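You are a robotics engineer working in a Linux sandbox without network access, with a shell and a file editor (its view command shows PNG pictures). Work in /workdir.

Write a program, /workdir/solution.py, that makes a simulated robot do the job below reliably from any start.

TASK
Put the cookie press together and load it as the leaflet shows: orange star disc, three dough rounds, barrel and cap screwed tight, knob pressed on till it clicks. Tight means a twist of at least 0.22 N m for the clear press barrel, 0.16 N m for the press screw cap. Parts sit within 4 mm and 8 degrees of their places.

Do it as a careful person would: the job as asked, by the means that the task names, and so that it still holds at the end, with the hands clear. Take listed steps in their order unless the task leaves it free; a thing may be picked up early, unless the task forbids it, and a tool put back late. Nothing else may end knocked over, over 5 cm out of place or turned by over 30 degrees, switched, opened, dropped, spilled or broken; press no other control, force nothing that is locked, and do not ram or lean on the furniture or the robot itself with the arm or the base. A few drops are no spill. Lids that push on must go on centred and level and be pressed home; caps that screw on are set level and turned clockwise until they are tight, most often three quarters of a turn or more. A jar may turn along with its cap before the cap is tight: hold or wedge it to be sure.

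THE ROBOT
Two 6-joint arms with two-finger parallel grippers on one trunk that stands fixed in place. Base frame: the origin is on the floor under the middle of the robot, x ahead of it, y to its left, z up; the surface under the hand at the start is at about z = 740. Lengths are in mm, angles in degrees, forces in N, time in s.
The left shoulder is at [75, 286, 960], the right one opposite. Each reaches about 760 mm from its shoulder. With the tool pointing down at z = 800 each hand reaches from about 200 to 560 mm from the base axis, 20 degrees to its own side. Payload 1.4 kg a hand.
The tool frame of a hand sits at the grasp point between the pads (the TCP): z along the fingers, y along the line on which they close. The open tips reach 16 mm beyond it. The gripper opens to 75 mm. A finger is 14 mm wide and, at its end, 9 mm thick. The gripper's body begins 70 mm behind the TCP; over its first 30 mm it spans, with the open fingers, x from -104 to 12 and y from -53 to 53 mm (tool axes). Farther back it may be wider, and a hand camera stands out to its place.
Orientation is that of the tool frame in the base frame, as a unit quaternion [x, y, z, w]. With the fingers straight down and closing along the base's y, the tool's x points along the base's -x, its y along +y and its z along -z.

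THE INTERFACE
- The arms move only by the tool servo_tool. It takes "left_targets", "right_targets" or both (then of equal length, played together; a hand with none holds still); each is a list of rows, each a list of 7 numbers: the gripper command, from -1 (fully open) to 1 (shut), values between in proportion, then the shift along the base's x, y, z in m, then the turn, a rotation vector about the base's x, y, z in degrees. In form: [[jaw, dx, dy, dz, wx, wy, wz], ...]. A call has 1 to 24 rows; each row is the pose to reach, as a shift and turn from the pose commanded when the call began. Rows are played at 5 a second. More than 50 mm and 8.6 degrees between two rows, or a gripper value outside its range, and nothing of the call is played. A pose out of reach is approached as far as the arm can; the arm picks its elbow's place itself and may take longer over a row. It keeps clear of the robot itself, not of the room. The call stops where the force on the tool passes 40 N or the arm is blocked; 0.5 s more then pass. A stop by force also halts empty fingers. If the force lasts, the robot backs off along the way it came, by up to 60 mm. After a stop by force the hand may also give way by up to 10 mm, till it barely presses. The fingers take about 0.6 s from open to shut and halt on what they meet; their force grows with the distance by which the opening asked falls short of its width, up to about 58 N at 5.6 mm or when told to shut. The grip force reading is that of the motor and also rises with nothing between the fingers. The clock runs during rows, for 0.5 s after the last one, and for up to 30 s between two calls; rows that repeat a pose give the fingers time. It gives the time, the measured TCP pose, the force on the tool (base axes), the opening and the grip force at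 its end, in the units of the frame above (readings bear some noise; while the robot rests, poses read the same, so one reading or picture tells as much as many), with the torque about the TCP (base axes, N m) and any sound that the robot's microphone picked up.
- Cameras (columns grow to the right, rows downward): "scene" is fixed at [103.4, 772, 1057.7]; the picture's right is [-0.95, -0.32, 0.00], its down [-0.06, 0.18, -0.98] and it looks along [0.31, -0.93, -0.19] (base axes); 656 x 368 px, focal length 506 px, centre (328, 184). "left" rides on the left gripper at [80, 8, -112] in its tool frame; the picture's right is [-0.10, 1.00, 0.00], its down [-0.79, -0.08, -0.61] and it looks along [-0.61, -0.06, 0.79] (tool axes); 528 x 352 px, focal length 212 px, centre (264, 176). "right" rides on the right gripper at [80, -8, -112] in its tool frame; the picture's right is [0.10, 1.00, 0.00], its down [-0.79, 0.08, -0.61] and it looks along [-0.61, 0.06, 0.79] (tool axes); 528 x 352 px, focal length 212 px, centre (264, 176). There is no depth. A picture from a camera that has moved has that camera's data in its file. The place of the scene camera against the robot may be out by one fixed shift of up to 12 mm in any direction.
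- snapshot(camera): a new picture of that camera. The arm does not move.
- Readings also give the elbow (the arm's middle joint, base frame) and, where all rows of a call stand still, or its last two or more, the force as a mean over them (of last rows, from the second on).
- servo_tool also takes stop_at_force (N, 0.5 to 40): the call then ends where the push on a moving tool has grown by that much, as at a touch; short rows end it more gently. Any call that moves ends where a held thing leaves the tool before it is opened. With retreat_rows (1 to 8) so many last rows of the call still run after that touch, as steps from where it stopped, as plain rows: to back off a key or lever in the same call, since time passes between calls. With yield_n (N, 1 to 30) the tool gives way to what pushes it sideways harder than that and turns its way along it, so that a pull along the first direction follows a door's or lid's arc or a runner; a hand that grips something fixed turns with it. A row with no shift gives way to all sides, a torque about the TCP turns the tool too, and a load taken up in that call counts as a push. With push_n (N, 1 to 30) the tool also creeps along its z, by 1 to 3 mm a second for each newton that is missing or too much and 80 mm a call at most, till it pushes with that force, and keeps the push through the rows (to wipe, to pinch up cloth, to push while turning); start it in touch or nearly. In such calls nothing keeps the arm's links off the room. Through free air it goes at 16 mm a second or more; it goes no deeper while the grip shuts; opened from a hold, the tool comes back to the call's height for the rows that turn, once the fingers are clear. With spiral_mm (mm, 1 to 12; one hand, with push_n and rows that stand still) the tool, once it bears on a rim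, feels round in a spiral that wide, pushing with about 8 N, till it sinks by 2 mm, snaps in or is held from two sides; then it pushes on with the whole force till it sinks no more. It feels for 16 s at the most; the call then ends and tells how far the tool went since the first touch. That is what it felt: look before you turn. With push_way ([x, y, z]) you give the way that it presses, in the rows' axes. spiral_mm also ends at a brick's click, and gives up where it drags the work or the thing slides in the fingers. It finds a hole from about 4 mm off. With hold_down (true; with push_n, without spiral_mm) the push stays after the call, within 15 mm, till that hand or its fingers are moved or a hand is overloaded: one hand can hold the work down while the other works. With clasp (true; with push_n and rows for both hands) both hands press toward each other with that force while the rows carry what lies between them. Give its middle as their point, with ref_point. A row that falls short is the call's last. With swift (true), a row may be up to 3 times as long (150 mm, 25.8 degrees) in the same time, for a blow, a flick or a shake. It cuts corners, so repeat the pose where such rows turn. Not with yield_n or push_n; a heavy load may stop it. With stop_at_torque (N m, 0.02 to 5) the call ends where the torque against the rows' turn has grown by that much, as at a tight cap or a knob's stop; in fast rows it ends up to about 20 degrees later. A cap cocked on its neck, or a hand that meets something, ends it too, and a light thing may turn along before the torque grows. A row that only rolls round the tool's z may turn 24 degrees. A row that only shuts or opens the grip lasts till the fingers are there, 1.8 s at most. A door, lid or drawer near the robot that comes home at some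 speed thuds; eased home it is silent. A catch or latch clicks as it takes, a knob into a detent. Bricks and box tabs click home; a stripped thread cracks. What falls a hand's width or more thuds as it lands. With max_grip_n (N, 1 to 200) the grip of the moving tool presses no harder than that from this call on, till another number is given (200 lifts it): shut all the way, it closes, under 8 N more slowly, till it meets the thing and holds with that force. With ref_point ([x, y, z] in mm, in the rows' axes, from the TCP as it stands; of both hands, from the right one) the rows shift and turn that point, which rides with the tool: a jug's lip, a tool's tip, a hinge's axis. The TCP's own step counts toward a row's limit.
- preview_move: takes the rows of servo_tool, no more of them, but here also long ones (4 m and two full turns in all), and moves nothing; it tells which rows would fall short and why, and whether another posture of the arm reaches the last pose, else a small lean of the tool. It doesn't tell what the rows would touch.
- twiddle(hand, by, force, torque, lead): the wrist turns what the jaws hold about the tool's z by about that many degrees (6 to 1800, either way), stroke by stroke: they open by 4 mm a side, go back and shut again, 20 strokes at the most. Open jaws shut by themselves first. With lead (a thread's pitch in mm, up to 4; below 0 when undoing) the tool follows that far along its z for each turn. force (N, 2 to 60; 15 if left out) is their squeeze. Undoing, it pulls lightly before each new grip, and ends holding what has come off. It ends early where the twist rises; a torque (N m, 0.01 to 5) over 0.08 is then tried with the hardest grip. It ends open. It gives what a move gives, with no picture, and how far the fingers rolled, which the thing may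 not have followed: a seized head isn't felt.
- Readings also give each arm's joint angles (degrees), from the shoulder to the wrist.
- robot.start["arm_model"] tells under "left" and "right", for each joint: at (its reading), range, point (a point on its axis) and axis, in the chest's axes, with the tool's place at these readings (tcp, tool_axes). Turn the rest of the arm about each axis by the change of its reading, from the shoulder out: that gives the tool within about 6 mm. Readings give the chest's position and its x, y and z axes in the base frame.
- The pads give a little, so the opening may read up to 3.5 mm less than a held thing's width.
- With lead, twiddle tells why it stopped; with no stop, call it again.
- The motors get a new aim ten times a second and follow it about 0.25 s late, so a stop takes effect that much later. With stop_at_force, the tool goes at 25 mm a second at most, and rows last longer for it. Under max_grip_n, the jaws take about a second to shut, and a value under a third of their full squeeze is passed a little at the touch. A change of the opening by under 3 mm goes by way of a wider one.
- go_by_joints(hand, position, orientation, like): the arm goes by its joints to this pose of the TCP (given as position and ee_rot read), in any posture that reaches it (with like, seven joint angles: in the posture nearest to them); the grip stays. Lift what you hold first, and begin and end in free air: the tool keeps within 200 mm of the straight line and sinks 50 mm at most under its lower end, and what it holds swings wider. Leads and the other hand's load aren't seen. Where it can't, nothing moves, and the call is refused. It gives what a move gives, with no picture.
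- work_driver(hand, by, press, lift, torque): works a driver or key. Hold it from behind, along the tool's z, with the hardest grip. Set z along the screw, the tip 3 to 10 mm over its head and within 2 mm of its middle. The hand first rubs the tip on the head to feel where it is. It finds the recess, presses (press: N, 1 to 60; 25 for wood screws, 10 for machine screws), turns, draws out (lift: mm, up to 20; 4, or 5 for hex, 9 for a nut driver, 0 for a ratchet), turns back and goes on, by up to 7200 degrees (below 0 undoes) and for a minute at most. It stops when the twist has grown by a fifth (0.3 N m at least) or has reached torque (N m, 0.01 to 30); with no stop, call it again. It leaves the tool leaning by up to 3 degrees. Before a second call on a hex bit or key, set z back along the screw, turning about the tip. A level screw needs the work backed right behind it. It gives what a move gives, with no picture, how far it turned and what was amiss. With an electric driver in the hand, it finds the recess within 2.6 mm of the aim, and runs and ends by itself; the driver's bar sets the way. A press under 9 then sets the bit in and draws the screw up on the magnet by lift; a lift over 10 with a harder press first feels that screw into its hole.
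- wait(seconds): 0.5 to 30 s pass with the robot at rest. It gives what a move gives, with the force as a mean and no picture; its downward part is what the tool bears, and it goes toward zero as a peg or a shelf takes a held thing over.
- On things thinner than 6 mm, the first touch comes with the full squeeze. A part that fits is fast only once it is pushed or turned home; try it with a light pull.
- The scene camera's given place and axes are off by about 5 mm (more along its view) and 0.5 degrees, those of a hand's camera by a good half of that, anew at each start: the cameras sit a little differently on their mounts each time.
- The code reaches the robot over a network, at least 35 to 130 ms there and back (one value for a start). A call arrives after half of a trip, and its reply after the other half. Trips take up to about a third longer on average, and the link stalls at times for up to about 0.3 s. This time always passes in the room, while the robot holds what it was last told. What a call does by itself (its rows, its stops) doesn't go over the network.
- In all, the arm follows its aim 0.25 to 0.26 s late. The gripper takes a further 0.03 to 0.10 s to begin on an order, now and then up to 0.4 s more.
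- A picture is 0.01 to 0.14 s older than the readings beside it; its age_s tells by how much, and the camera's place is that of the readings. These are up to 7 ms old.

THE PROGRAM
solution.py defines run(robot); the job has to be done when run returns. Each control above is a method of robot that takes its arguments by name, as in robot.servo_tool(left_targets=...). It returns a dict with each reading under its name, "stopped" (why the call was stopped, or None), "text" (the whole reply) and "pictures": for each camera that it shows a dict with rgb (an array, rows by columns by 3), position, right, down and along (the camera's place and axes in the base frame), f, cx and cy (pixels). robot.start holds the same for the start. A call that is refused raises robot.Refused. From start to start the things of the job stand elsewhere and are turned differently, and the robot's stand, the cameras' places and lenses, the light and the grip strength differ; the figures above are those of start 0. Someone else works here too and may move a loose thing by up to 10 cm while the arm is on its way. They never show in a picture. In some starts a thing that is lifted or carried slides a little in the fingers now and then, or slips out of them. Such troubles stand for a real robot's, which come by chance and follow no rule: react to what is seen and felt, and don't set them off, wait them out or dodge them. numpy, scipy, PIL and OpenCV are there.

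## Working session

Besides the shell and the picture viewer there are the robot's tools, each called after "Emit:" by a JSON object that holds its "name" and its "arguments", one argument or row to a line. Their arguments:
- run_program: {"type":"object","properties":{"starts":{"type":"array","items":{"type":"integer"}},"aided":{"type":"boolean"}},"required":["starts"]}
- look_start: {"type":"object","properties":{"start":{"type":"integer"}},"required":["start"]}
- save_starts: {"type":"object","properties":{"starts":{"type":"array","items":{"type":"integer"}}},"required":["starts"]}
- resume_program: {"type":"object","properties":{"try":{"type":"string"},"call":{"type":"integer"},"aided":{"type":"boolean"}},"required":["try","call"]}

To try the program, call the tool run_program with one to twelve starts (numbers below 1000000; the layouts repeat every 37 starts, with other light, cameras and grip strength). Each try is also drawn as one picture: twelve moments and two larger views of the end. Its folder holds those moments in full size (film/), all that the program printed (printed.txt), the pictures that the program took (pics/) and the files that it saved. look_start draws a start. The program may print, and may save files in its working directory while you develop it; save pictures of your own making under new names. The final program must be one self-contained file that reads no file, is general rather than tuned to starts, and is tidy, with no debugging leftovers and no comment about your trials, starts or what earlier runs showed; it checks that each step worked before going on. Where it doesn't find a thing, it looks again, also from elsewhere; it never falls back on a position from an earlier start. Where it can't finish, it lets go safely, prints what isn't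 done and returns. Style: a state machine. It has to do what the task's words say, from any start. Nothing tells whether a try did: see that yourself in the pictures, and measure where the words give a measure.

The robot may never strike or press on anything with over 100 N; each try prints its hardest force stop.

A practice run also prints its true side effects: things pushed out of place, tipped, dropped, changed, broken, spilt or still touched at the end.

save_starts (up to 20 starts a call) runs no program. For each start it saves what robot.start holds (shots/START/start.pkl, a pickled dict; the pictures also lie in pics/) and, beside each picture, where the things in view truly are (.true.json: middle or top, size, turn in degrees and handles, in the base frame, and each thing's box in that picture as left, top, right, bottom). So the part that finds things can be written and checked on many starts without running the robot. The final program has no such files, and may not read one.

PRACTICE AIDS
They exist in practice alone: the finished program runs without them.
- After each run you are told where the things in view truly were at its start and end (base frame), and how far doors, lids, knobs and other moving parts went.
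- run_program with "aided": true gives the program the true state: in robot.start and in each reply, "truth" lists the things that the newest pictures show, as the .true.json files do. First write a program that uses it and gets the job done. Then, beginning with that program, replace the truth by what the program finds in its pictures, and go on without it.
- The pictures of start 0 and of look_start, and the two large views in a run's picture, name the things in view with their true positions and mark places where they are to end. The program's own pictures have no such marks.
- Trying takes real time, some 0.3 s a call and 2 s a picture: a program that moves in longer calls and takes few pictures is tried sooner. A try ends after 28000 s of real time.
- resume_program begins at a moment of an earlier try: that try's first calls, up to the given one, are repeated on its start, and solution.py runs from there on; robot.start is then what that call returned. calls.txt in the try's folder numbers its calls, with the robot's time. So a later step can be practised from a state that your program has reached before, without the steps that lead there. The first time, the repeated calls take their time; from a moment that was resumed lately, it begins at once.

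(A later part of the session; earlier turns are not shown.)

```bash
cd /workdir; cat src/a_geometry.py src/b_shapes.py
```

```text
"""Put the cookie press together and load it, with two arms and their hand cameras.

Lengths are in mm and angles in degrees. A pose is a point and a matrix whose columns are the
tool's axes. The arms' readings are somewhat off, so the program fits their errors to the parts
it sees, and lines each carried part up with the press in one and the same picture.
"""
import contextlib
import copy
import itertools
import math
from collections import Counter
from typing import NamedTuple

import cv2
import numpy as np
from scipy.spatial.transform import Rotation

TABLE = 740.0
AHEAD, LEFT, UP = np.eye(3)
DOWN = np.diag([-1.0, 1.0, -1.0])


class Trouble(Exception):
    """A step did not work out."""


# ---------------------------------------------------------------- geometry

def turn(vector):
    """The rotation matrix of a rotation vector."""
    x, y, z = (math.radians(v) for v in vector)
    angle = math.sqrt(x * x + y * y + z * z) + 1e-12
    cross = np.array([[0, -z, y], [z, 0, -x], [-y, x, 0]]) / angle
    return np.eye(3) + math.sin(angle) * cross + (1 - math.cos(angle)) * cross @ cross


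def turn_of(matrix):
    return Rotation.from_matrix(matrix).as_rotvec(degrees=True)


def attitude(yaw, pitch=0.0):
    """Tool axes with the fingers pitched from straight down toward the direction yaw."""
    return turn([0, 0, yaw]) @ turn([0, -pitch, 0]) @ DOWN


def bearing(vector):
    return math.degrees(math.atan2(vector[1], vector[0]))


def apart(a, b):
    """Distance as seen from above."""
    return math.hypot(a[0] - b[0], a[1] - b[1])


def about(axis, angle):
    """A rotation about x, y or z."""
    c, s = math.cos(math.radians(angle)), math.sin(math.radians(angle))
    rows = ([[1, 0, 0], [0, c, -s], [0, s, c]], [[c, 0, s], [0, 1, 0], [-s, 0, c]],
            [[c, -s, 0], [s, c, 0], [0, 0, 1]])
    return np.array(rows[axis])


class Kinematics:
    """One arm's links, and the errors that lie between its readings and its true pose.

    The errors are a shift and a lean of its base, six joint offsets and the sag of three joints.
    """

    LOW = np.array([-148.0, -88, 2, -88, 2, -118])
    HIGH = np.array([173.0, 118, 160, 88, 178, 118])
    UPPER, FORE, FORE_UP, WRIST, HAND, HAND_OUT = 264.0, 245.0, 60.0, 74.05, 166.3, 44.05
    USUAL = np.array([0.0] * 12 + [0.04, 0.05, 0.45])
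    SPREAD = np.array([6, 6, 4, 0.6, 0.6, 0.1] + [0.8, 1, 1, 1.5, 1.5, 1.5] + [0.04, 0.12, 0.25])

    def __init__(self, side):
        self.side = side
        self.base = np.array([60.0, 300.0 * side, 960.0])
        self.errors = self.USUAL.copy()

    def chain(self, q):
        """Tool point, tool axes and the places of the joints for these joint angles."""
        s = self.side
        plane = about(2, -s * q[0])
        shoulder = self.base + plane[:, 0] * 20
        elbow = shoulder + plane @ about(1, q[1])[:, 2] * self.UPPER
        fore = plane @ about(1, q[1] + q[2] - 90)
        wrist = elbow + fore @ [self.FORE, 0, self.FORE_UP]
        link = fore @ about(1, q[3])
        knuckle = wrist + link[:, 0] * self.WRIST
        axes = (link @ about(2, s * (q[4] - 90)) @ about(0, -s * q[5]))[:, ::-1] * [-1, 1, 1]
        tcp = knuckle + axes @ [self.HAND_OUT, 0, self.HAND]
        return tcp, axes, (shoulder, elbow, wrist, knuckle)

    def joints(self, tcp, axes):
        """The inverse of chain; None out of reach."""
        s = self.side
        knuckle = tcp - axes @ [self.HAND_OUT, 0, self.HAND] - self.base
        heading = bearing(knuckle)
        local = about(2, -heading) @ axes
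        swing = math.degrees(math.asin(max(-1, min(1, local[1, 2]))))
        pitch = math.atan2(-local[2, 2], local[0, 2])
        out = math.hypot(knuckle[0], knuckle[1]) - 20 - self.WRIST * math.cos(pitch)
        up = knuckle[2] + self.WRIST * math.sin(pitch)
        span, fore = math.hypot(out, up), math.hypot(self.FORE, self.FORE_UP)
        if not 60 < span < self.UPPER + fore:
            return None
        lift = math.acos((self.UPPER**2 + span**2 - fore**2) / (2 * self.UPPER * span))
        upper = math.atan2(out, up) - lift
        lower = math.atan2(self.FORE_UP, self.FORE) - math.atan2(
            up - self.UPPER * math.cos(upper), out - self.UPPER * math.sin(upper))
        rest = (about(1, math.degrees(pitch)) @ about(2, swing)).T @ local[:, 1]
        return np.array([-s * heading, math.degrees(upper), math.degrees(lower - upper) + 90,
                         math.degrees(pitch - lower), 90 + s * swing, -s * bearing(rest[1:])])

    def true_pose(self, q, errors=None):
        errors = self.errors if errors is None else errors
        _, axes, (shoulder, elbow, wrist, knuckle) = self.chain(q)
        weights = [(14.0, (shoulder + elbow) / 2), (10.0, (elbow + wrist) / 2),
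                   (6.0, knuckle), (9.0, knuckle + axes[:, 2] * 75)]
        outward = (shoulder - self.base) / 20
        bent = q + errors[6:12]
        for k, joint in enumerate((shoulder, elbow, wrist)):
            moment = sum(weight * (at - joint) for weight, at in weights[k:]) @ outward / 1000
            bent[k + 1] += errors[12 + k] * moment
        tcp, axes, _ = self.chain(bent)
        lean = turn(errors[3:6])
        return self.base + errors[:3] + lean @ (tcp - self.base), lean @ axes

    def solve(self, tcp, axes, rounds=3):
        """The joint readings at which the tool truly has this pose; None out of reach."""
        aim, aim_axes = tcp, axes
        for _ in range(rounds):
            q = self.joints(aim, aim_axes)
            if q is None:
                return None
            got, got_axes = self.true_pose(q)
            aim, aim_axes = aim + tcp - got, axes @ got_axes.T @ aim_axes
        return self.joints(aim, aim_axes)

    def slack(self, q):
        """How far the joints are from their limits."""
        return -90.0 if q is None else float(min((q - self.LOW).min(), (self.HIGH - q).min()))


# ---------------------------------------------------------------- the parts

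class Shape:
    """A body of revolution, with heights counted from its foot.

    solids are tubes (inner radius, outer radius, from, to), rims the circles (radius, height)
    that show as edges, and walls the see-through tubes.
    """

    def __init__(self, solids, rims, walls=()):
        self.solids, self.rims, self.walls = list(solids), list(rims), list(walls)
        self.radius = max(tube[1] for tube in self.solids)
        self.height = max(tube[3] for tube in self.solids)

    def stacked(self, other, height):
        def raised(tubes):
            return [(a, b, low + height, high + height) for a, b, low, high in tubes]
        return Shape(self.solids + raised(other.solids),
                     self.rims + [(r, z + height) for r, z in other.rims],
                     self.walls + raised(other.walls))


class Body:
    """A shape at a place."""

    def __init__(self, shape, foot, axes=np.eye(3)):
        self.shape, self.foot, self.axes = shape, np.array(foot, float), axes

    @property
    def middle(self):
        return self.foot + self.axes[:, 2] * self.shape.height / 2

    @property
    def tilt(self):
        return math.degrees(math.acos(min(1, self.axes[2, 2])))

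    def moved(self, twist):
        """Shifted by the twist's first half and turned about the middle by its second."""
        rotation = turn(twist[3:])
        foot = self.middle + twist[:3] + rotation @ (self.foot - self.middle)
        return Body(self.shape, foot, rotation @ self.axes)

    def placed(self, origin, axes):
        """This body, given in a frame at that pose, in the frame around it."""
        return Body(self.shape, origin + axes @ self.foot, axes @ self.axes)

    def within(self, origin, axes):
        return Body(self.shape, (self.foot - origin) @ axes, axes.T @ self.axes)

    def circle(self, radius, height, count):
        angles = np.arange(count) * 2 * np.pi / count
        outward = np.column_stack([np.cos(angles), np.sin(angles), 0 * angles])
        return self.foot + (radius * outward + height * UP) @ self.axes.T

    def columns(self):
        """Upright cylinders (x, y, radius, top) that enclose the body."""
        lean = math.sin(math.radians(self.tilt))
        points = [(self.foot + height * self.axes[:, 2], radius)
                  for _, radius, low, high in self.shape.solids for height in (low, high)[lean < 0.1:]]
        return [(x, y, radius, z + radius * lean) for (x, y, z), radius in points]

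    def hides(self, points, eye):
        start = (points - self.foot) @ self.axes
        ray = (eye - self.foot) @ self.axes - start + 1e-6
        nearest = -(start * ray)[:, :2].sum(1) / (ray[:, :2] ** 2).sum(1)
        hidden = np.zeros(len(points), bool)
        for inner, outer, low, high in self.shape.solids:
            ends = np.sort((np.array([[low + 1], [high - 1]]) - start[:, 2]) / ray[:, 2], 0).clip(0, 1)
            along = np.vstack([ends, nearest.clip(*ends)])
            off = np.linalg.norm(start[:, :2] + along[..., None] * ray[:, :2], axis=2)
            hidden |= (ends[1] > ends[0]) & (off[2] < outer - 1) & (off[:2].max(0) > inner + 1)
        return hidden

    def contour(self, eye):
        """Points on the edges that show from the eye, and the edges' directions there."""
        axis, points, tangents = self.axes[:, 2], [], []
        for radius, height in self.shape.rims:
            circle = self.circle(radius, height, int(16 + 1.4 * radius))
            points.append(circle)
            tangents.append(np.cross(axis, circle - self.foot) / radius)
        x, y, _ = (eye - self.foot) @ self.axes
        for _, radius, low, high in self.shape.solids + self.shape.walls:
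            if high - low > 8 and math.hypot(x, y) > 2 * radius:
                heights = np.arange(low + 2.5, high - 2, 3.5)[:, None]
                for side in (-1, 1):
                    angle = math.atan2(y, x) + side * math.acos(radius / math.hypot(x, y))
                    offset = self.axes @ [radius * math.cos(angle), radius * math.sin(angle), 0]
                    points.append(self.foot + offset + heights * axis)
                    tangents.append(0 * heights + axis)
        points, tangents = np.vstack(points), np.vstack(tangents)
        shows = ~self.hides(points, eye)
        return points[shows], tangents[shows]


def _kind(name, d): return next((k for k in VIVID + PLAIN if k.name == name), None) or (lambda k: (k.__dict__.update(d), k)[1])(Kind.__new__(Kind))  # DEV
class Kind:
    """A sort of part and how it looks.

    marks are the level circles by which it is first spotted. Its colour, taken on the circle
    patch if it has one, is log(red / green), log(green / blue) and log brightness, all against
    the table's. It stands this high above the table, give or take the doubt.
    """

    def __init__(self, name, shape, marks, patch=None, colour=(0, 0, 0), shade=0.3, stands=0.0, doubt=0.2):
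        self.name, self.shape, self.marks, self.patch = name, shape, marks, patch
        self.colour = np.float32(colour)
        self.spread = np.float32([*(0.06 + 0.25 * np.abs(colour[:2])), shade])
        self.level, self.doubt = TABLE + stands, doubt

    def __reduce__(self): return (_kind, (self.name, self.__dict__))  # DEV

    def likeness(self, colours):
        off = (colours - self.colour) ** 2 @ self.spread**-2
        return 1 / (1 + (off / 6) ** 2)

    def topped(self, part, height):
        """The kind that this one becomes with a part put in at that height."""
        radius, z = part.marks[0]
        marks = [(radius, z + height), RING.marks[1]] if part in (BARREL, CAP) else self.marks
        return Kind("press", self.shape.stacked(part.shape, height), marks)


DISC_SHAPE = Shape([(0, 23.5, 0, 5)], [(23.5, 4.4), (23.5, 0.4)])
DISC, BLUE, YELLOW = (
    Kind(name, DISC_SHAPE, [(23.5, 4.4)], (20, 5), colour, stands=18, doubt=0.4)
    for name, colour in (("orange disc", (0.56, 0.7, 0.33)), ("blue disc", (-0.4, -0.47, 0)),
                         ("yellow disc", (0.15, 1.05, 0.32))))
ROUND_SHAPE = Shape([(0, 19.5, 0, 24)], [(19.4, 22.3), (19.4, 2)])
COCOA, VANILLA = (
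    Kind(name, ROUND_SHAPE, [(19.3, 23)], (12, 24), colour, stands=2, doubt=4)
    for name, colour in (("cocoa round", (0.31, 0.28, -0.67)), ("vanilla round", (0.1, 0.28, 0.32))))
KNOB = Kind("knob", Shape([(0, 11, 0, 14), (0, 18, 14, 24), (0, 14, 24, 28)],
                          [(11, 0.3), (17.6, 14), (17.7, 24), (13.7, 28)]),
            [(17.7, 24)], (10, 28), (1.03, 0.11, 0.18))
CAP = Kind("cap", Shape([(6, 29, 0, 16)], [(28.5, 15.7), (29, 0.3), (8, 17), (6, 14.5)]),
           [(28.5, 15.7), (7, 16)], (18, 17), (0.02, 0.04, 0), shade=0.5)
RING = Kind("ring", Shape([(24.7, 29, 0, 23), (20, 26, 0, 8)],
                          [(26.2, 24), (24.7, 22), (28.5, 23.3), (29, 0), (20, 7.7)]),
            [(25.5, 23), (28.5, 23.3)], (24, 24), (0.01, 0.04, -0.45), shade=0.8)
PLUNGER = Kind("plunger", Shape([(0, 20.5, 0, 10), (0, 5.5, 10, 78), (0, 4, 78, 90)],
                                [(20.4, 9.6), (20.4, 0.3), (5.5, 10), (5.5, 77.7), (3.7, 89.5)]),
               [(20.4, 9.6)], (14, 10), (0.02, 0.04, 0.28), shade=0.15)
BARREL = Kind("barrel", Shape([(21.3, 24, 0, 13), (21.3, 24, 75, 95)],
                              [(21.6, 94.7), (23.7, 94.7), (23.8, 75), (21.3, 75), (21.2, 13),
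                               (24, 13), (24, 1)], [(21.3, 24, 13, 75)]),
              [(22.5, 94.7), (21.2, 13)], (22.6, 95), (0.01, 0.03, 0.2))
VIVID = (DISC, BLUE, YELLOW, KNOB)
PLAIN = (COCOA, COCOA, VANILLA, CAP, RING, PLUNGER, BARREL)
```

```bash
cd /workdir; cat src/c_vision.py
```

```text
# ---------------------------------------------------------------- pictures

CELL = 2.5

# Tool x, distance outward from the pad, and tool z, along a finger's edges as its camera sees them.
FINGER_EDGES = ([(7.16, 1.94, 14), (8.27, 6.19, -15.04), (9.83, 19.56, -51.12), (13.19, 18.1, -58)],
                [(-7.93, 0, 13), (-36.9, 0, -30)])
FINGER_CORNERS = np.array([(7, 0, 16), (7, 3, 16), (-8, 0, 16), (-8, 3, 16), (10, 21, -51),
                           (-62, 0, -58), (13, 0, -58), (13, 21, -58)], float)
PALM_CORNERS = np.array(list(itertools.product((-60, 14), (-56, 56), (-58, -104))), float)


def on_finger(points, side, width):
    return (np.array(points, float) + [0, width / 2, 0]) * [1, side, 1]


def edge_field(image, scale=1):
    """Edge strength from 0 to 1, as a vector at twice the angle of the edge's normal."""
    image = cv2.resize(image.astype(np.float32), None, fx=scale, fy=scale, interpolation=cv2.INTER_CUBIC)
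    image = cv2.GaussianBlur(image, (0, 0), 0.55 * scale)
    gx, gy = (cv2.Sobel(image, -1, k, 1 - k, scale=scale / 8) for k in (1, 0))
    xx, yy, xy = (cv2.transform(a, np.full((1, 3), 1 / 3)) for a in (gx * gx, gy * gy, gx * gy))
    size = np.sqrt(xx + yy) + 1e-3
    norm = size * (cv2.dilate(size, np.ones((2 * scale + 1,) * 2)) + 4)
    return np.dstack([(xx - yy) / norm, 2 * xy / norm])


def sample(image, pixels):
    pixels = np.asarray(pixels, np.float32) - 0.5
    return cv2.remap(image, pixels, None, cv2.INTER_LINEAR)


def disk(radius):
    reach = int(radius / CELL)
    x, y = np.mgrid[-reach:reach + 1, -reach:reach + 1]
    return (np.hypot(x, y) <= radius / CELL).astype(np.uint8)


def annulus(radius):
    """Weights on a circle in the grid, and twice the angle round it."""
    reach = int(radius / CELL) + 2
    y, x = np.mgrid[-reach:reach + 1, -reach:reach + 1]
    weights = np.exp(-((np.hypot(x, y) - radius / CELL) / 0.7) ** 2)
    return np.float32(weights / weights.sum()), np.float32(2 * np.arctan2(y, x))


class Grid:
    """Cells on the table, all over the work area or only round a point; rows run along x."""

    def __init__(self, around=(0, 0), reach=1000):
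        self.x = np.arange(max(150, around[0] - reach), min(860, around[0] + reach), CELL, np.float32)
        self.y = np.arange(max(-400, around[1] - reach), min(440, around[1] + reach), CELL, np.float32)

    def distance_from(self, point):
        return np.sqrt((self.x[:, None] - float(point[0])) ** 2 + (self.y - float(point[1])) ** 2)

    def peak(self, values):
        """The cell with the highest value, and its place on the table."""
        row, column = np.unravel_index(values.argmax(), values.shape)
        return (row, column), np.array([self.x[row], self.y[column], TABLE], float)

    def read(self, values, points):
        rows = ((points[..., 0] - self.x[0]) / CELL).round().astype(int).clip(0, len(self.x) - 1)
        columns = ((points[..., 1] - self.y[0]) / CELL).round().astype(int).clip(0, len(self.y) - 1)
        return values[rows, columns]


def shifts(*pairs):
    """Twists that shift along each direction by its span."""
    return np.array([[*(span * np.asarray(way)), 0, 0, 0] for way, span in pairs])


def leans(*pairs):
    return np.roll(shifts(*pairs), 3, axis=1)


def camera_pose(picture):
    return np.array(picture["position"]), np.column_stack([picture[k] for k in ("right", "down", "along")])


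class View:
    """A picture of a hand camera, and where it was taken from."""

    def __init__(self, hand, picture):
        self.hand, self.rgb, self.width = hand, picture["rgb"], hand.width
        self.focal, self.centre = picture["f"], np.array([picture["cx"], picture["cy"]])
        self.told, self.load, self.white, self.sightings = camera_pose(picture), hand.load, None, []
        self.locate()
        self.slopes = np.column_stack([self.shift_by(error) for error in np.eye(len(hand.arm.errors))])
        self.free = np.ones(self.rgb.shape[:2], np.uint8)
        for corners in [PALM_CORNERS] + [on_finger(FINGER_CORNERS, s, self.width) for s in (-1, 1)]:
            pixels = self.project(self.tcp + corners @ self.tool.T)
            cv2.fillConvexPoly(self.free, cv2.convexHull(pixels.astype(np.int32)), 0)
        self.free = cv2.erode(self.free, np.ones((9, 9)))

    def locate(self):
        """Work out the camera's true pose by what is known of the arm's errors."""
        point, axes = self.hand.told_mount
        tool = self.told[1] @ axes.T
        self.q = self.hand.arm.joints(self.told[0] - tool @ point, tool)
        self.tcp, self.tool = self.hand.arm.true_pose(self.q)
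        self.eye, self.axes = self.tcp + self.tool @ self.hand.eye, self.tool @ axes

    def shift_by(self, error):
        """How the camera shifts and turns with an error of the arm."""
        tcp, tool = self.hand.arm.true_pose(self.q, self.hand.arm.errors + 0.1 * error)
        return 10 * np.append(tcp + tool @ self.hand.eye - self.eye, turn_of(tool @ self.tool.T))

    def project(self, points):
        x, y, z = self.axes.T @ (points - self.eye).reshape(-1, 3).T
        scale = self.focal / np.maximum(z, 1)
        pixels = np.column_stack([self.centre[0] + scale * x, self.centre[1] + scale * y])
        return pixels.reshape(*points.shape[:-1], 2)

    def shows(self, points, past_fingers=False):
        """Which points lie in the picture and are not behind the gripper or its load."""
        pixels = self.project(points)
        free = np.ones_like(self.free) if past_fingers else self.free
        shown = sample(free, pixels[None])[0] > 0
        if self.load is not None and not past_fingers:
            shown &= ~self.load.placed(self.tcp, self.tool).hides(points, self.eye)
        return shown

    def table_colour(self):
        """The median colour of the middle of the table; None if little of it shows."""
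        points = np.array(list(itertools.product(range(350, 610, 8), range(-240, 240, 8), [TABLE])))
        points = points[self.shows(points)]
        if len(points) > 100:
            return np.median(sample(self.rgb, self.project(points)[None])[0], axis=0)
        return None

    def balance(self):
        """Take the table's colour for white, at this picture's brightness."""
        colour, white = self.table_colour(), self.hand.white
        self.white = white if colour is None else white * np.clip(colour[1] / white[1], 0.8, 1.25)

    def tint(self, colours):
        logs = np.log((colours + np.float32(8)) / np.float32(self.white + 8))
        red, green, blue = np.moveaxis(logs, -1, 0)
        return np.stack([red - green, green - blue, np.maximum(np.maximum(red, green), blue)], -1)

    def likeness(self, kind, body, past_fingers=False):
        """How well a body's colour agrees with its kind's, from 0 to 1; close by, the hand may shade it."""
        if kind.patch is None:
            return 1.0
        points = body.circle(*kind.patch, 24)
        points = points[self.shows(points, past_fingers) & ~body.hides(points, self.eye)]
        if len(points) < 6:
            return 0.0
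        tint = self.tint(np.median(sample(self.rgb, self.project(points)[None])[0], axis=0))
        shadows = (0, 0.15, 0.3) if np.linalg.norm(body.middle - self.tcp) < 130 else (0,)
        return float(kind.likeness(tint + np.outer(shadows, (0, 0, 1))).max())

    def filling(self, body, mouth):
        """The kind whose colour shows on a body's top, down in a tube with its mouth on this point."""
        points = np.vstack([body.circle(radius, body.shape.height, 3 * radius) for radius in range(6, 19, 2)])
        crossing = points + (self.eye - points) * (mouth[2] - points[0, 2]) / (self.eye[2] - points[0, 2])
        points = points[(np.linalg.norm(crossing - mouth, axis=1) < 19) & self.shows(points)]
        if not len(points):
            return None
        tints = self.tint(sample(self.rgb, self.project(points)[None])[0])
        warmth = tints[:, 0] + tints[:, 1]
        unshaded = np.median(tints[warmth >= np.median(warmth)], axis=0) + [0, 0, 0.4]
        return min((DISC, COCOA, VANILLA, RING), key=lambda kind: (unshaded - kind.colour) ** 2 @ [16, 16, 1])

    def overhead(self, grid, height):
        """The level at this height as if seen from above, and what shows of it."""
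        corner = np.array([grid.x[0], grid.y[0], height]) - self.eye
        lens = np.array([[self.focal, 0, self.centre[0] - 0.5], [0, self.focal, self.centre[1] - 0.5], UP])
        warp = lens @ self.axes.T @ np.column_stack([CELL * LEFT, CELL * AHEAD, corner])
        image, shown = (cv2.warpPerspective(source, warp, (len(grid.y), len(grid.x)),
                                            flags=cv2.WARP_INVERSE_MAP | cv2.INTER_LINEAR)
                        for source in (self.rgb, self.free))
        rows, columns = np.ogrid[:len(grid.x), :len(grid.y)]
        shown[warp[2, 0] * columns + warp[2, 1] * rows < -warp[2, 2]] = 0
        return image, cv2.erode(shown, np.ones((3, 3))).astype(np.float32)

    def nearness(self, grid):
        """A weight that falls off for cells far from the camera."""
        return np.minimum(1, 300**2 / (grid.distance_from(self.eye) ** 2 + float(self.eye[2] - TABLE) ** 2))

    def evidence(self, kind, level, grid):
        """A map of how much each place looks like a part of this kind, and a map of its weight."""
        score, weight, colour = 1.0, 1.0, 1.0
        for radius, height in kind.marks:
            image, shown = self.overhead(grid, level + height)
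            field = edge_field(image) * shown[..., None]
            ring, angle = annulus(radius)
            share = cv2.filter2D(shown, -1, ring)
            found = (cv2.filter2D(field[..., 0], -1, ring * np.cos(angle))
                     + cv2.filter2D(field[..., 1], -1, ring * np.sin(angle)))
            score = score * cv2.dilate(found.clip(0) / np.maximum(share, 0.7), np.ones((2, 2)))
            weight = (share > 0.7) * np.float32(weight)
        if kind.patch:
            image, _ = self.overhead(grid, level + kind.patch[1])
            colour = cv2.filter2D(kind.likeness(self.tint(image)), -1, annulus(kind.patch[0])[0])
        return score ** (1 / len(kind.marks)) * colour * weight, weight * self.nearness(grid)

    def align(self, points, tangents, motions, masked=True):
        """How much of each motion, from -1 to 1, lays these edge points best on the picture's edges.

        Also gives the mean edge strength found.
        """
        pixels = self.project(points)
        way = self.project(points + 0.1 * tangents) - pixels
        angle = 2 * np.arctan2(way[:, 1], way[:, 0])
        normals = -np.column_stack([np.cos(angle), np.sin(angle)]) / len(points)
        reach = np.array([np.abs(self.project(points + m) - pixels).max() for m in motions])
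        low = np.maximum(pixels.min(0) - reach.sum() - 6, 0).astype(int)
        high = (pixels.max(0) + reach.sum() + 6).astype(int)
        crop = np.s_[low[1]:high[1], low[0]:high[0]]
        field = edge_field(self.rgb[crop], 2)
        if masked:
            field *= self.free[crop].repeat(2, 0).repeat(2, 1)[..., None]

        def scores(amounts):
            moved = np.float32(points) + np.tensordot(np.float32(amounts), np.float32(motions), 1)
            return np.tensordot(sample(field, (self.project(moved) - low) * 2), normals, 2)

        counts = np.ceil(reach / max(0.9, (np.prod(2 * reach + 1) / 10000) ** (1 / len(reach))))
        grid = np.array(list(itertools.product(*(np.linspace(-1, 1, 2 * int(n) + 1) for n in counts))))
        best = grid[np.argmax(scores(grid) - 0.02 * (grid**2).sum(1))]
        around = np.array(list(itertools.product((0, -1, 1), repeat=len(motions)))) / counts
        for step in np.repeat([0.6, 0.3, 0.15, 0.07], 3):
            found = scores(best + step * around)
            best = best + step * around[found.argmax()]
        return best, float(found.max())

    def fit(self, body, twists, others=(), held=False):
        """Move a body, by up to these twists, till it matches the picture.

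        Gives the moved body and its mean edge strength, which is 0 if too little of it shows.
        """
        for scale in (1, 0.2):
            points, tangents = body.contour(self.eye)
            shown = self.shows(points, held)
            for other in others:
                shown &= ~other.hides(points, self.eye)
            if shown.mean() < (0.3 if self.load else 0.6) or shown.sum() < 30:
                return body, 0.0
            points, tangents = points[shown], tangents[shown]
            motions = [t[:3] + np.cross(np.radians(t[3:]), points - body.middle) for t in twists * scale]
            amounts, score = self.align(points, tangents, np.array(motions), not held)
            body = body.moved(amounts @ twists * scale)
        return body, score

    def finger_offset(self):
        """How far the fingers appear from where they are expected, in tool axes."""
        points, tangents = [], []
        for side, edge in itertools.product((-1, 1), FINGER_EDGES):
            corners = on_finger(edge, side, self.width) @ self.tool.T + self.tcp
            for a, b in zip(corners, corners[1:]):
                points += list(np.linspace(a, b, int(np.linalg.norm(b - a) / 2.5) + 2)[1:-1])
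                tangents += [(b - a) / np.linalg.norm(b - a)] * (len(points) - len(tangents))
        motions = 8 * self.tool.T[:, None] * np.ones((len(points), 1))
        return 8 * self.align(np.array(points), np.array(tangents), motions, masked=False)[0]
```

```bash
cd /workdir; cat src/d_world.py src/e_hands.py
```

```text
# ---------------------------------------------------------------- what stands where

class Thing:
    """A part, the level on which it should stand, and how far that is in doubt."""

    def __init__(self, kind, body):
        self.kind, self.body = kind, body
        self.level, self.doubt = kind.level, kind.doubt


def level_shifts(span):
    return shifts((AHEAD, span), (LEFT, span))


def cheapest(entries):
    return min(entries, key=lambda entry: entry[0])


class World:
    """The things on the table, fitted together with the arms' errors to all pictures."""

    SURE = 0.25

    def __init__(self, arms):
        self.arms, self.things, self.views = arms, [], []

    def others(self, thing):
        return [other.body for other in self.things if other is not thing]

    @staticmethod
    def match(view, kind, body, span, others=()):
        """The body fitted to a picture, and how surely it is a part of that kind."""
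        body, strength = view.fit(body, level_shifts(span), others)
        return body, strength and strength * view.likeness(kind, body)

    def sight(self, view):
        """Note where in a picture the things show that are still at their places."""
        view.sightings = []
        for thing in self.things:
            body, quality = self.match(view, thing.kind, thing.body, 4, self.others(thing))
            if quality > self.SURE:
                view.sightings.append((thing, view.project(body.middle), body.shape.height / 2))

    def learn(self, view):
        """Mend the arms' errors and the things' places by one more picture."""
        self.sight(view)
        self.views.append(view)
        self.adjust()

    def unpin(self, thing):
        """Part a thing that moves from the pictures of its old place."""
        former = copy.copy(thing)
        for view in self.views:
            view.sightings = [(former if seen is thing else seen, *rest) for seen, *rest in view.sightings]

    def measure(self, view, thing):
        """Put a thing's place right by a picture from close by; False if it isn't about there."""
        body, quality = self.match(view, thing.kind, thing.body, 7, self.others(thing))
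        if quality < self.SURE:
            return False
        if apart(body.foot, thing.body.foot) > 4:
            self.unpin(thing)
        thing.body = body
        return True

    def trace(self, thing, views, reach=1000):
        """Find again a thing that was moved; False if these pictures don't show it."""
        grid = Grid(thing.body.foot, reach)
        levels = np.arange(TABLE, thing.kind.level + 1, 9)
        quality, bodies = max((self.search(thing.kind, level, views, grid, 3, thing) for level in levels),
                              key=lambda found: found[0])
        if quality < self.SURE or not bodies:
            return False
        self.unpin(thing)
        thing.body = Body(thing.kind.shape, np.median([body.foot for body in bodies.values()], axis=0))
        thing.level = thing.body.foot[2]
        return True

    def search(self, kind, level, views, grid, slack, itself=None):
        """The likeliest place of a part: how sure it is, and its body in each view that shows it."""
        maps = [view.evidence(kind, level, grid) for view in views]
        total = sum(cv2.dilate(score, disk(slack)) * weight for score, weight in maps)
        total /= sum(weight for _, weight in maps) + 0.3
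        for other in self.others(itself):
            total[grid.distance_from(other.foot) < other.shape.radius + kind.shape.radius - 6] = 0
        best = 0.0, {}
        for _ in range(4):
            cell, place = grid.peak(total)
            if total[cell] <= 0.05 + best[0] / 2:
                break
            away = grid.distance_from(place)
            bodies, merit, count = {}, 0.0, 0.3
            for view, (score, weight) in zip(views, maps):
                if weight[cell] > 0:
                    foot = grid.peak((score + 1) * (away <= slack + CELL))[1] + (level - TABLE) * UP
                    body, quality = self.match(view, kind, Body(kind.shape, foot), 4, self.others(itself))
                    merit, count = merit + quality * weight[cell], count + (quality > 0) * weight[cell]
                    if quality > self.SURE:
                        bodies[view] = body
            best = max(best, (merit / count, bodies), key=lambda found: found[0])
            total[away < 25 + slack] = 0
        return best

    def find(self, kind, slack):
        """Search all pictures for a part and enter it among the things, if it shows."""
        quality, bodies = self.search(kind, kind.level, self.views, Grid(), slack)
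        if quality > 0.8 * self.SURE and bodies:
            thing = Thing(kind, Body(kind.shape, np.median([body.foot for body in bodies.values()], axis=0)))
            self.things.append(thing)
            for view, body in bodies.items():
                view.sightings.append((thing, view.project(body.middle), body.shape.height / 2))

    def adjust(self, tolerances=(2.0, 2.0)):
        """Least squares for the arms' errors and the things' places; misfits past the tolerance count less."""
        views = [view for view in self.views if view.sightings]
        things = list(dict.fromkeys(s[0] for view in views for s in view.sightings))
        size = len(Kinematics.USUAL)
        first = {owner: size * k for k, owner in enumerate(self.arms)}
        first.update({thing: size * len(self.arms) + 3 * k for k, thing in enumerate(things)})
        for tolerance in tolerances:
            weights = np.concatenate([arm.SPREAD for arm in self.arms]
                                     + [[100, 100, thing.doubt] for thing in things]) ** -2.0
            wanted = np.concatenate([arm.USUAL - arm.errors for arm in self.arms]
                                    + [(thing.level - thing.body.foot[2]) * UP for thing in things])
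            normal, pull = np.diag(weights), weights * wanted
            for view in views:
                slopes, misses, spread = self.linearise(view, first, len(pull), tolerance)
                weighted = np.linalg.solve(spread, slopes)
                normal += slopes.T @ weighted
                pull += misses @ weighted
            step = np.linalg.solve(normal, pull)
            for arm in self.arms:
                arm.errors = arm.errors + step[first[arm]:][:size]
            for thing in things:
                thing.body = thing.body.moved(np.append(step[first[thing]:][:3], np.zeros(3)))
            for view in self.views:
                view.locate()

    @staticmethod
    def linearise(view, first, size, tolerance):
        """A picture's misfits, their slopes against the unknowns, and their covariance."""
        slopes = np.zeros((2 * len(view.sightings), size))
        by_pose, misses, noise = [], [], []
        for k, (thing, pixel, height) in enumerate(view.sightings):
            point = thing.body.foot + height * UP
            x, y, z = (point - view.eye) @ view.axes
            by_point = view.focal / z * np.array([[1, 0, -x / z], [0, 1, -y / z]]) @ view.axes.T
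            slopes[2 * k:2 * k + 2, first[thing]:first[thing] + 3] = by_point
            by_pose.append(np.hstack([-by_point, np.radians(np.cross(by_point, point - view.eye))]))
            miss = pixel - view.project(point)
            blur = math.hypot(0.3, (0.2 + 0.2 * thing.doubt) * view.focal / z)
            misses += list(miss)
            noise += [blur**2 * (1 + miss @ miss / tolerance**2) ** 2] * 2
        by_pose, start = np.vstack(by_pose), first[view.hand.arm]
        slopes[:, start:start + view.slopes.shape[1]] = by_pose @ view.slopes
        wobble = by_pose * np.repeat([0.4, 0.1], 3)
        return slopes, np.array(misses), np.diag(noise) + wobble @ wobble.T

    def missing(self):
        return list((Counter(VIVID + PLAIN) - Counter(thing.kind for thing in self.things)).elements())

    def take_stock(self):
        """Fit the arms' errors to the vivid parts, then find the others by the mended poses."""
        self.things = []
        for view in self.views:
            view.sightings = []
        for kind in VIVID:
            self.find(kind, 30)
        self.adjust((100, 30, 10, 5, 3))
        for kind in self.missing():
            self.find(kind, 5)
            self.adjust((5,))
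        for view in self.views:
            self.sight(view)
        self.adjust()


# ---------------------------------------------------------------- moving the arms

# With the elbow's angle under this, the arm is nearly straight and the hand swings at each quick move.
STRAIGHT = 42.0

# The front edge (x, z) of the bench that carries the arms, and points in the hand that keep 26 mm off it.
BENCH = np.array([165.0, 853.0])
HULL = np.array([(80, 0, -120)] + [(x, y, z) for x, z in ((-88, -56), (-8, -70), (-36, -4), (-20, -4))
                                   for y in (-40, 40)], float)


def steps_between(a, b, step, angle=7.0):
    """Into how many rows the way between two poses has to be cut."""
    return 1 + int(max(np.linalg.norm(b[0] - a[0]) / step, np.linalg.norm(turn_of(b[1] @ a[1].T)) / angle))


class Link:
    """The robot, its latest readings and the sounds that it has heard."""

    def __init__(self, robot):
        self.robot, self.now, self.heard = robot, robot.start, ""

    def servo(self, **arguments):
        try:
            self.now = self.robot.servo_tool(**arguments)
        except self.robot.Refused as refusal:
            raise Trouble(f"a move was refused ({refusal})") from refusal
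        self.heard += str(self.now.get("heard", ""))
        return self.now


class Hand:
    """An arm with its gripper and camera.

    load is the body that it holds, in the tool's frame; lost is where the last one slipped out.
    """

    def __init__(self, link, name, side):
        self.link, self.name, self.side, self.arm = link, name, side, Kinematics(side)
        self.jaw, self.load, self.lost, self.white = -1.0, None, None, None
        tcp, axes = self.told_pose
        eye, eye_axes = camera_pose(link.now["pictures"][name])
        self.told_mount = (eye - tcp) @ axes, axes.T @ eye_axes
        self.eye = self.told_mount[0]

    def reading(self, name):
        return np.array(self.link.now[f"{self.name}_{name}"], float)

    @property
    def width(self):
        return float(self.reading("gripper_width"))

    @property
    def told_pose(self):
        return self.reading("position"), Rotation.from_quat(self.reading("ee_rot")).as_matrix()

    @property
    def q(self):
        q = self.arm.joints(*self.told_pose)
        return np.delete(self.reading("joint angles"), 2) if q is None else q

    @property
    def pose(self):
        return self.arm.true_pose(self.q)

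    @property
    def carried(self):
        return self.load.placed(*self.pose)

    def facing(self, point, swing=0.0, pitch=0.0):
        """Tool axes at a point, swung from the direction in which the arm reaches out to it."""
        return attitude(bearing(point - self.arm.base) + swing, pitch)

    def off_bench(self, q):
        """How much closer the hand could get to the bench, or its camera to the foot of an arm."""
        tcp, axes, _ = self.arm.chain(q)
        points = tcp + HULL @ axes.T
        return min(np.hypot(*(points[:, ::2] - BENCH).clip(0).T).min() - 26,
                   apart(np.abs(points[0]), np.abs(self.arm.base)) - 86)

    def reaches(self, tcp, axes, slack=2.0):
        """The joint angles for a pose, or None if it is too near the arm's limits or the bench."""
        q = self.arm.solve(tcp, axes, 2)
        return q if self.arm.slack(q) >= slack and self.off_bench(q) > slack else None

    def aim(self, tcp, axes):
        """What the readings will say at a true pose."""
        q = self.arm.solve(tcp, axes)
        if self.arm.slack(q) < -2:
            raise Trouble(f"the {self.name} arm can't reach far enough")
        return self.arm.chain(q)[:2]

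    def servo(self, moves, **options):
        """Play rows of a shift and a turn; False if the call was stopped."""
        rows = [[float(v) for v in (self.jaw, *np.divide(shift, 1000), *spin)] for shift, spin in moves]
        stopped = self.link.servo(**{f"{self.name}_targets": rows}, **options)["stopped"]
        if self.load is not None and (self.width < 3 or "left the tool" in (stopped or "")):
            self.lost, self.load = self.carried, None
            raise Trouble(f"the {self.name} hand lost its load")
        return not stopped

    def eased(self, poses):
        """These poses, with short steps and a rest added where the arm is nearly straight."""
        way, last, rest = [], self.q, 0
        for pose in poses:
            q = self.arm.joints(*pose)
            q = last if q is None else q
            count = int(abs(min(q[2], STRAIGHT) - min(last[2], STRAIGHT)) / 0.4)
            way += [self.arm.chain(between)[:2] for between in np.linspace(last, q, count + 2)[1:-1]] + [pose]
            last, rest = q, 8 if count else max(0, rest - 1)
        return way + way[-1:] * rest

    def play(self, poses, **options):
        """Go through poses as the readings tell them, which also takes out the arm's lag so far."""
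        poses = self.eased(poses)
        for first in range(0, len(poses), 22):
            tcp, axes = self.told_pose
            moves = [(p - tcp, turn_of(a @ axes.T)) for p, a in poses[first:first + 22]]
            if not self.servo(moves, **options):
                return False
        return True

    def nudge(self, shift=(0, 0, 0), rest=0, **options):
        """Shift from the commanded pose, then stand still for some rows."""
        return self.servo([(shift, np.zeros(3))] * (1 + rest), **options)

    def screw(self, angle, rows=1, rest=0, **options):
        """Turn clockwise about the true vertical, from the commanded pose."""
        tcp, axes = self.pose
        (start, start_axes), *poses = (self.aim(tcp, turn(-a * UP) @ axes) for a in np.linspace(0, angle, rows + 1))
        return self.servo([(p - start, turn_of(a @ start_axes.T)) for p, a in poses + poses[-1:] * rest], **options)

    def glide(self, tcp, axes, step=15.0, **options):
        """Go straight to a pose."""
        start, goal = self.told_pose, self.aim(tcp, axes)
        spin = turn_of(goal[1] @ start[1].T)
        shares = np.linspace(0, 1, steps_between(start, goal, step) + 1)[1:]
        poses = [(start[0] + s * (goal[0] - start[0]), turn(s * spin) @ start[1]) for s in shares]
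        return self.play(poses + [goal], **options)

    def settle(self, tcp, axes, within=0.5):
        """Come to rest right at a pose, always from the same side so that friction acts alike."""
        goal = self.aim(tcp, axes)
        detour = goal[0] + self.facing(tcp) @ [0, 3, -3], goal[1]
        for _ in range(4):
            if apart(self.told_pose[0], goal[0]) < within and abs(self.told_pose[0][2] - goal[0][2]) < 1.5:
                return
            self.play([detour, detour, goal, goal])

    def follow(self, way):
        """Go along joint angles."""
        poses = [self.arm.chain(q)[:2] for q in way]
        if not self.play(poses + poses[-1:]):
            raise Trouble(f"the {self.name} arm was stopped on its way")

    def sink(self, depth, force=5.0):
        """Feel downward, by about this depth at most, till the tool bears on something."""
        tcp, axes = self.pose
        way = self.aim(tcp - depth * UP, axes)[0] - self.aim(tcp, axes)[0]
        push = {"push_n": force, "push_way": list(way / np.linalg.norm(way))}
        height, rows = tcp[2], min(23, int(depth / 4))
        while height > tcp[2] - depth - 8:
            self.nudge(rest=rows, **push)
            before, height, rows = height, self.pose[0][2], 2
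            if before - height < 1.5:
                return

    def ease_off(self):
        """Rise just so far that the tool bears on nothing."""
        height = self.pose[0][2]
        for _ in range(8):
            if self.pose[0][2] < height + 1.2:
                self.nudge(2.5 * UP)

    def withdraw(self, distance):
        """Go back and up, as far as the arm reaches."""
        tcp, axes = self.pose
        for share, way in itertools.product((1, 0.75, 0.5, 0.25), (UP - axes[:, 2], -axes[:, 2])):
            goal = tcp + share * distance * way / np.linalg.norm(way)
            if self.reaches(goal, axes, 0) is not None:
                self.glide(goal, axes, 10)
                return

    def grip(self, force):
        self.jaw = 1.0
        self.nudge(rest=1, max_grip_n=force)

    def open(self, width=75.0):
        jaw = 1 - min(width, 75) / 37.5
        if jaw != self.jaw:
            self.jaw, self.load = jaw, None
            self.nudge()

    def look(self):
        view = View(self, self.link.robot.snapshot(camera=self.name)["pictures"][self.name])
        if self.white is not None:
            view.balance()
        return view

    def inspect_load(self):
        """Take a picture and see in it how the load sits in the fingers."""
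        view = self.look()
        x, y, z = view.tool.T
        before = self.load.placed(view.tcp, view.tool)
        body, _ = view.fit(before, np.vstack([shifts((x, 5), (y, 1.5), (z, 5)), leans((y, 6))]), held=True)
        points = before.contour(view.eye)[0]
        moved = body.foot + (points - before.foot) @ before.axes @ body.axes.T
        if np.linalg.norm(view.project(moved) - view.project(points), axis=1).mean() > 1.5:
            self.load = view.load = body.within(view.tcp, view.tool)
        return view

    def deepen(self, drop):
        """Take the load to be this much lower than thought, along the ray on which the camera sees it."""
        ray = self.load.middle - self.eye
        self.load = self.load.moved(np.append(-drop * ray / (ray @ self.load.axes[:, 2]), np.zeros(3)))

    def calibrate(self, views):
        """Find the camera's place by the fingers, and its white balance by the table."""
        self.eye = self.eye - np.median([view.finger_offset() for view in views], axis=0)
        self.white = np.median([c for c in map(View.table_colour, views) if c is not None], axis=0)
        for view in views:
            view.locate()
            view.balance()
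```

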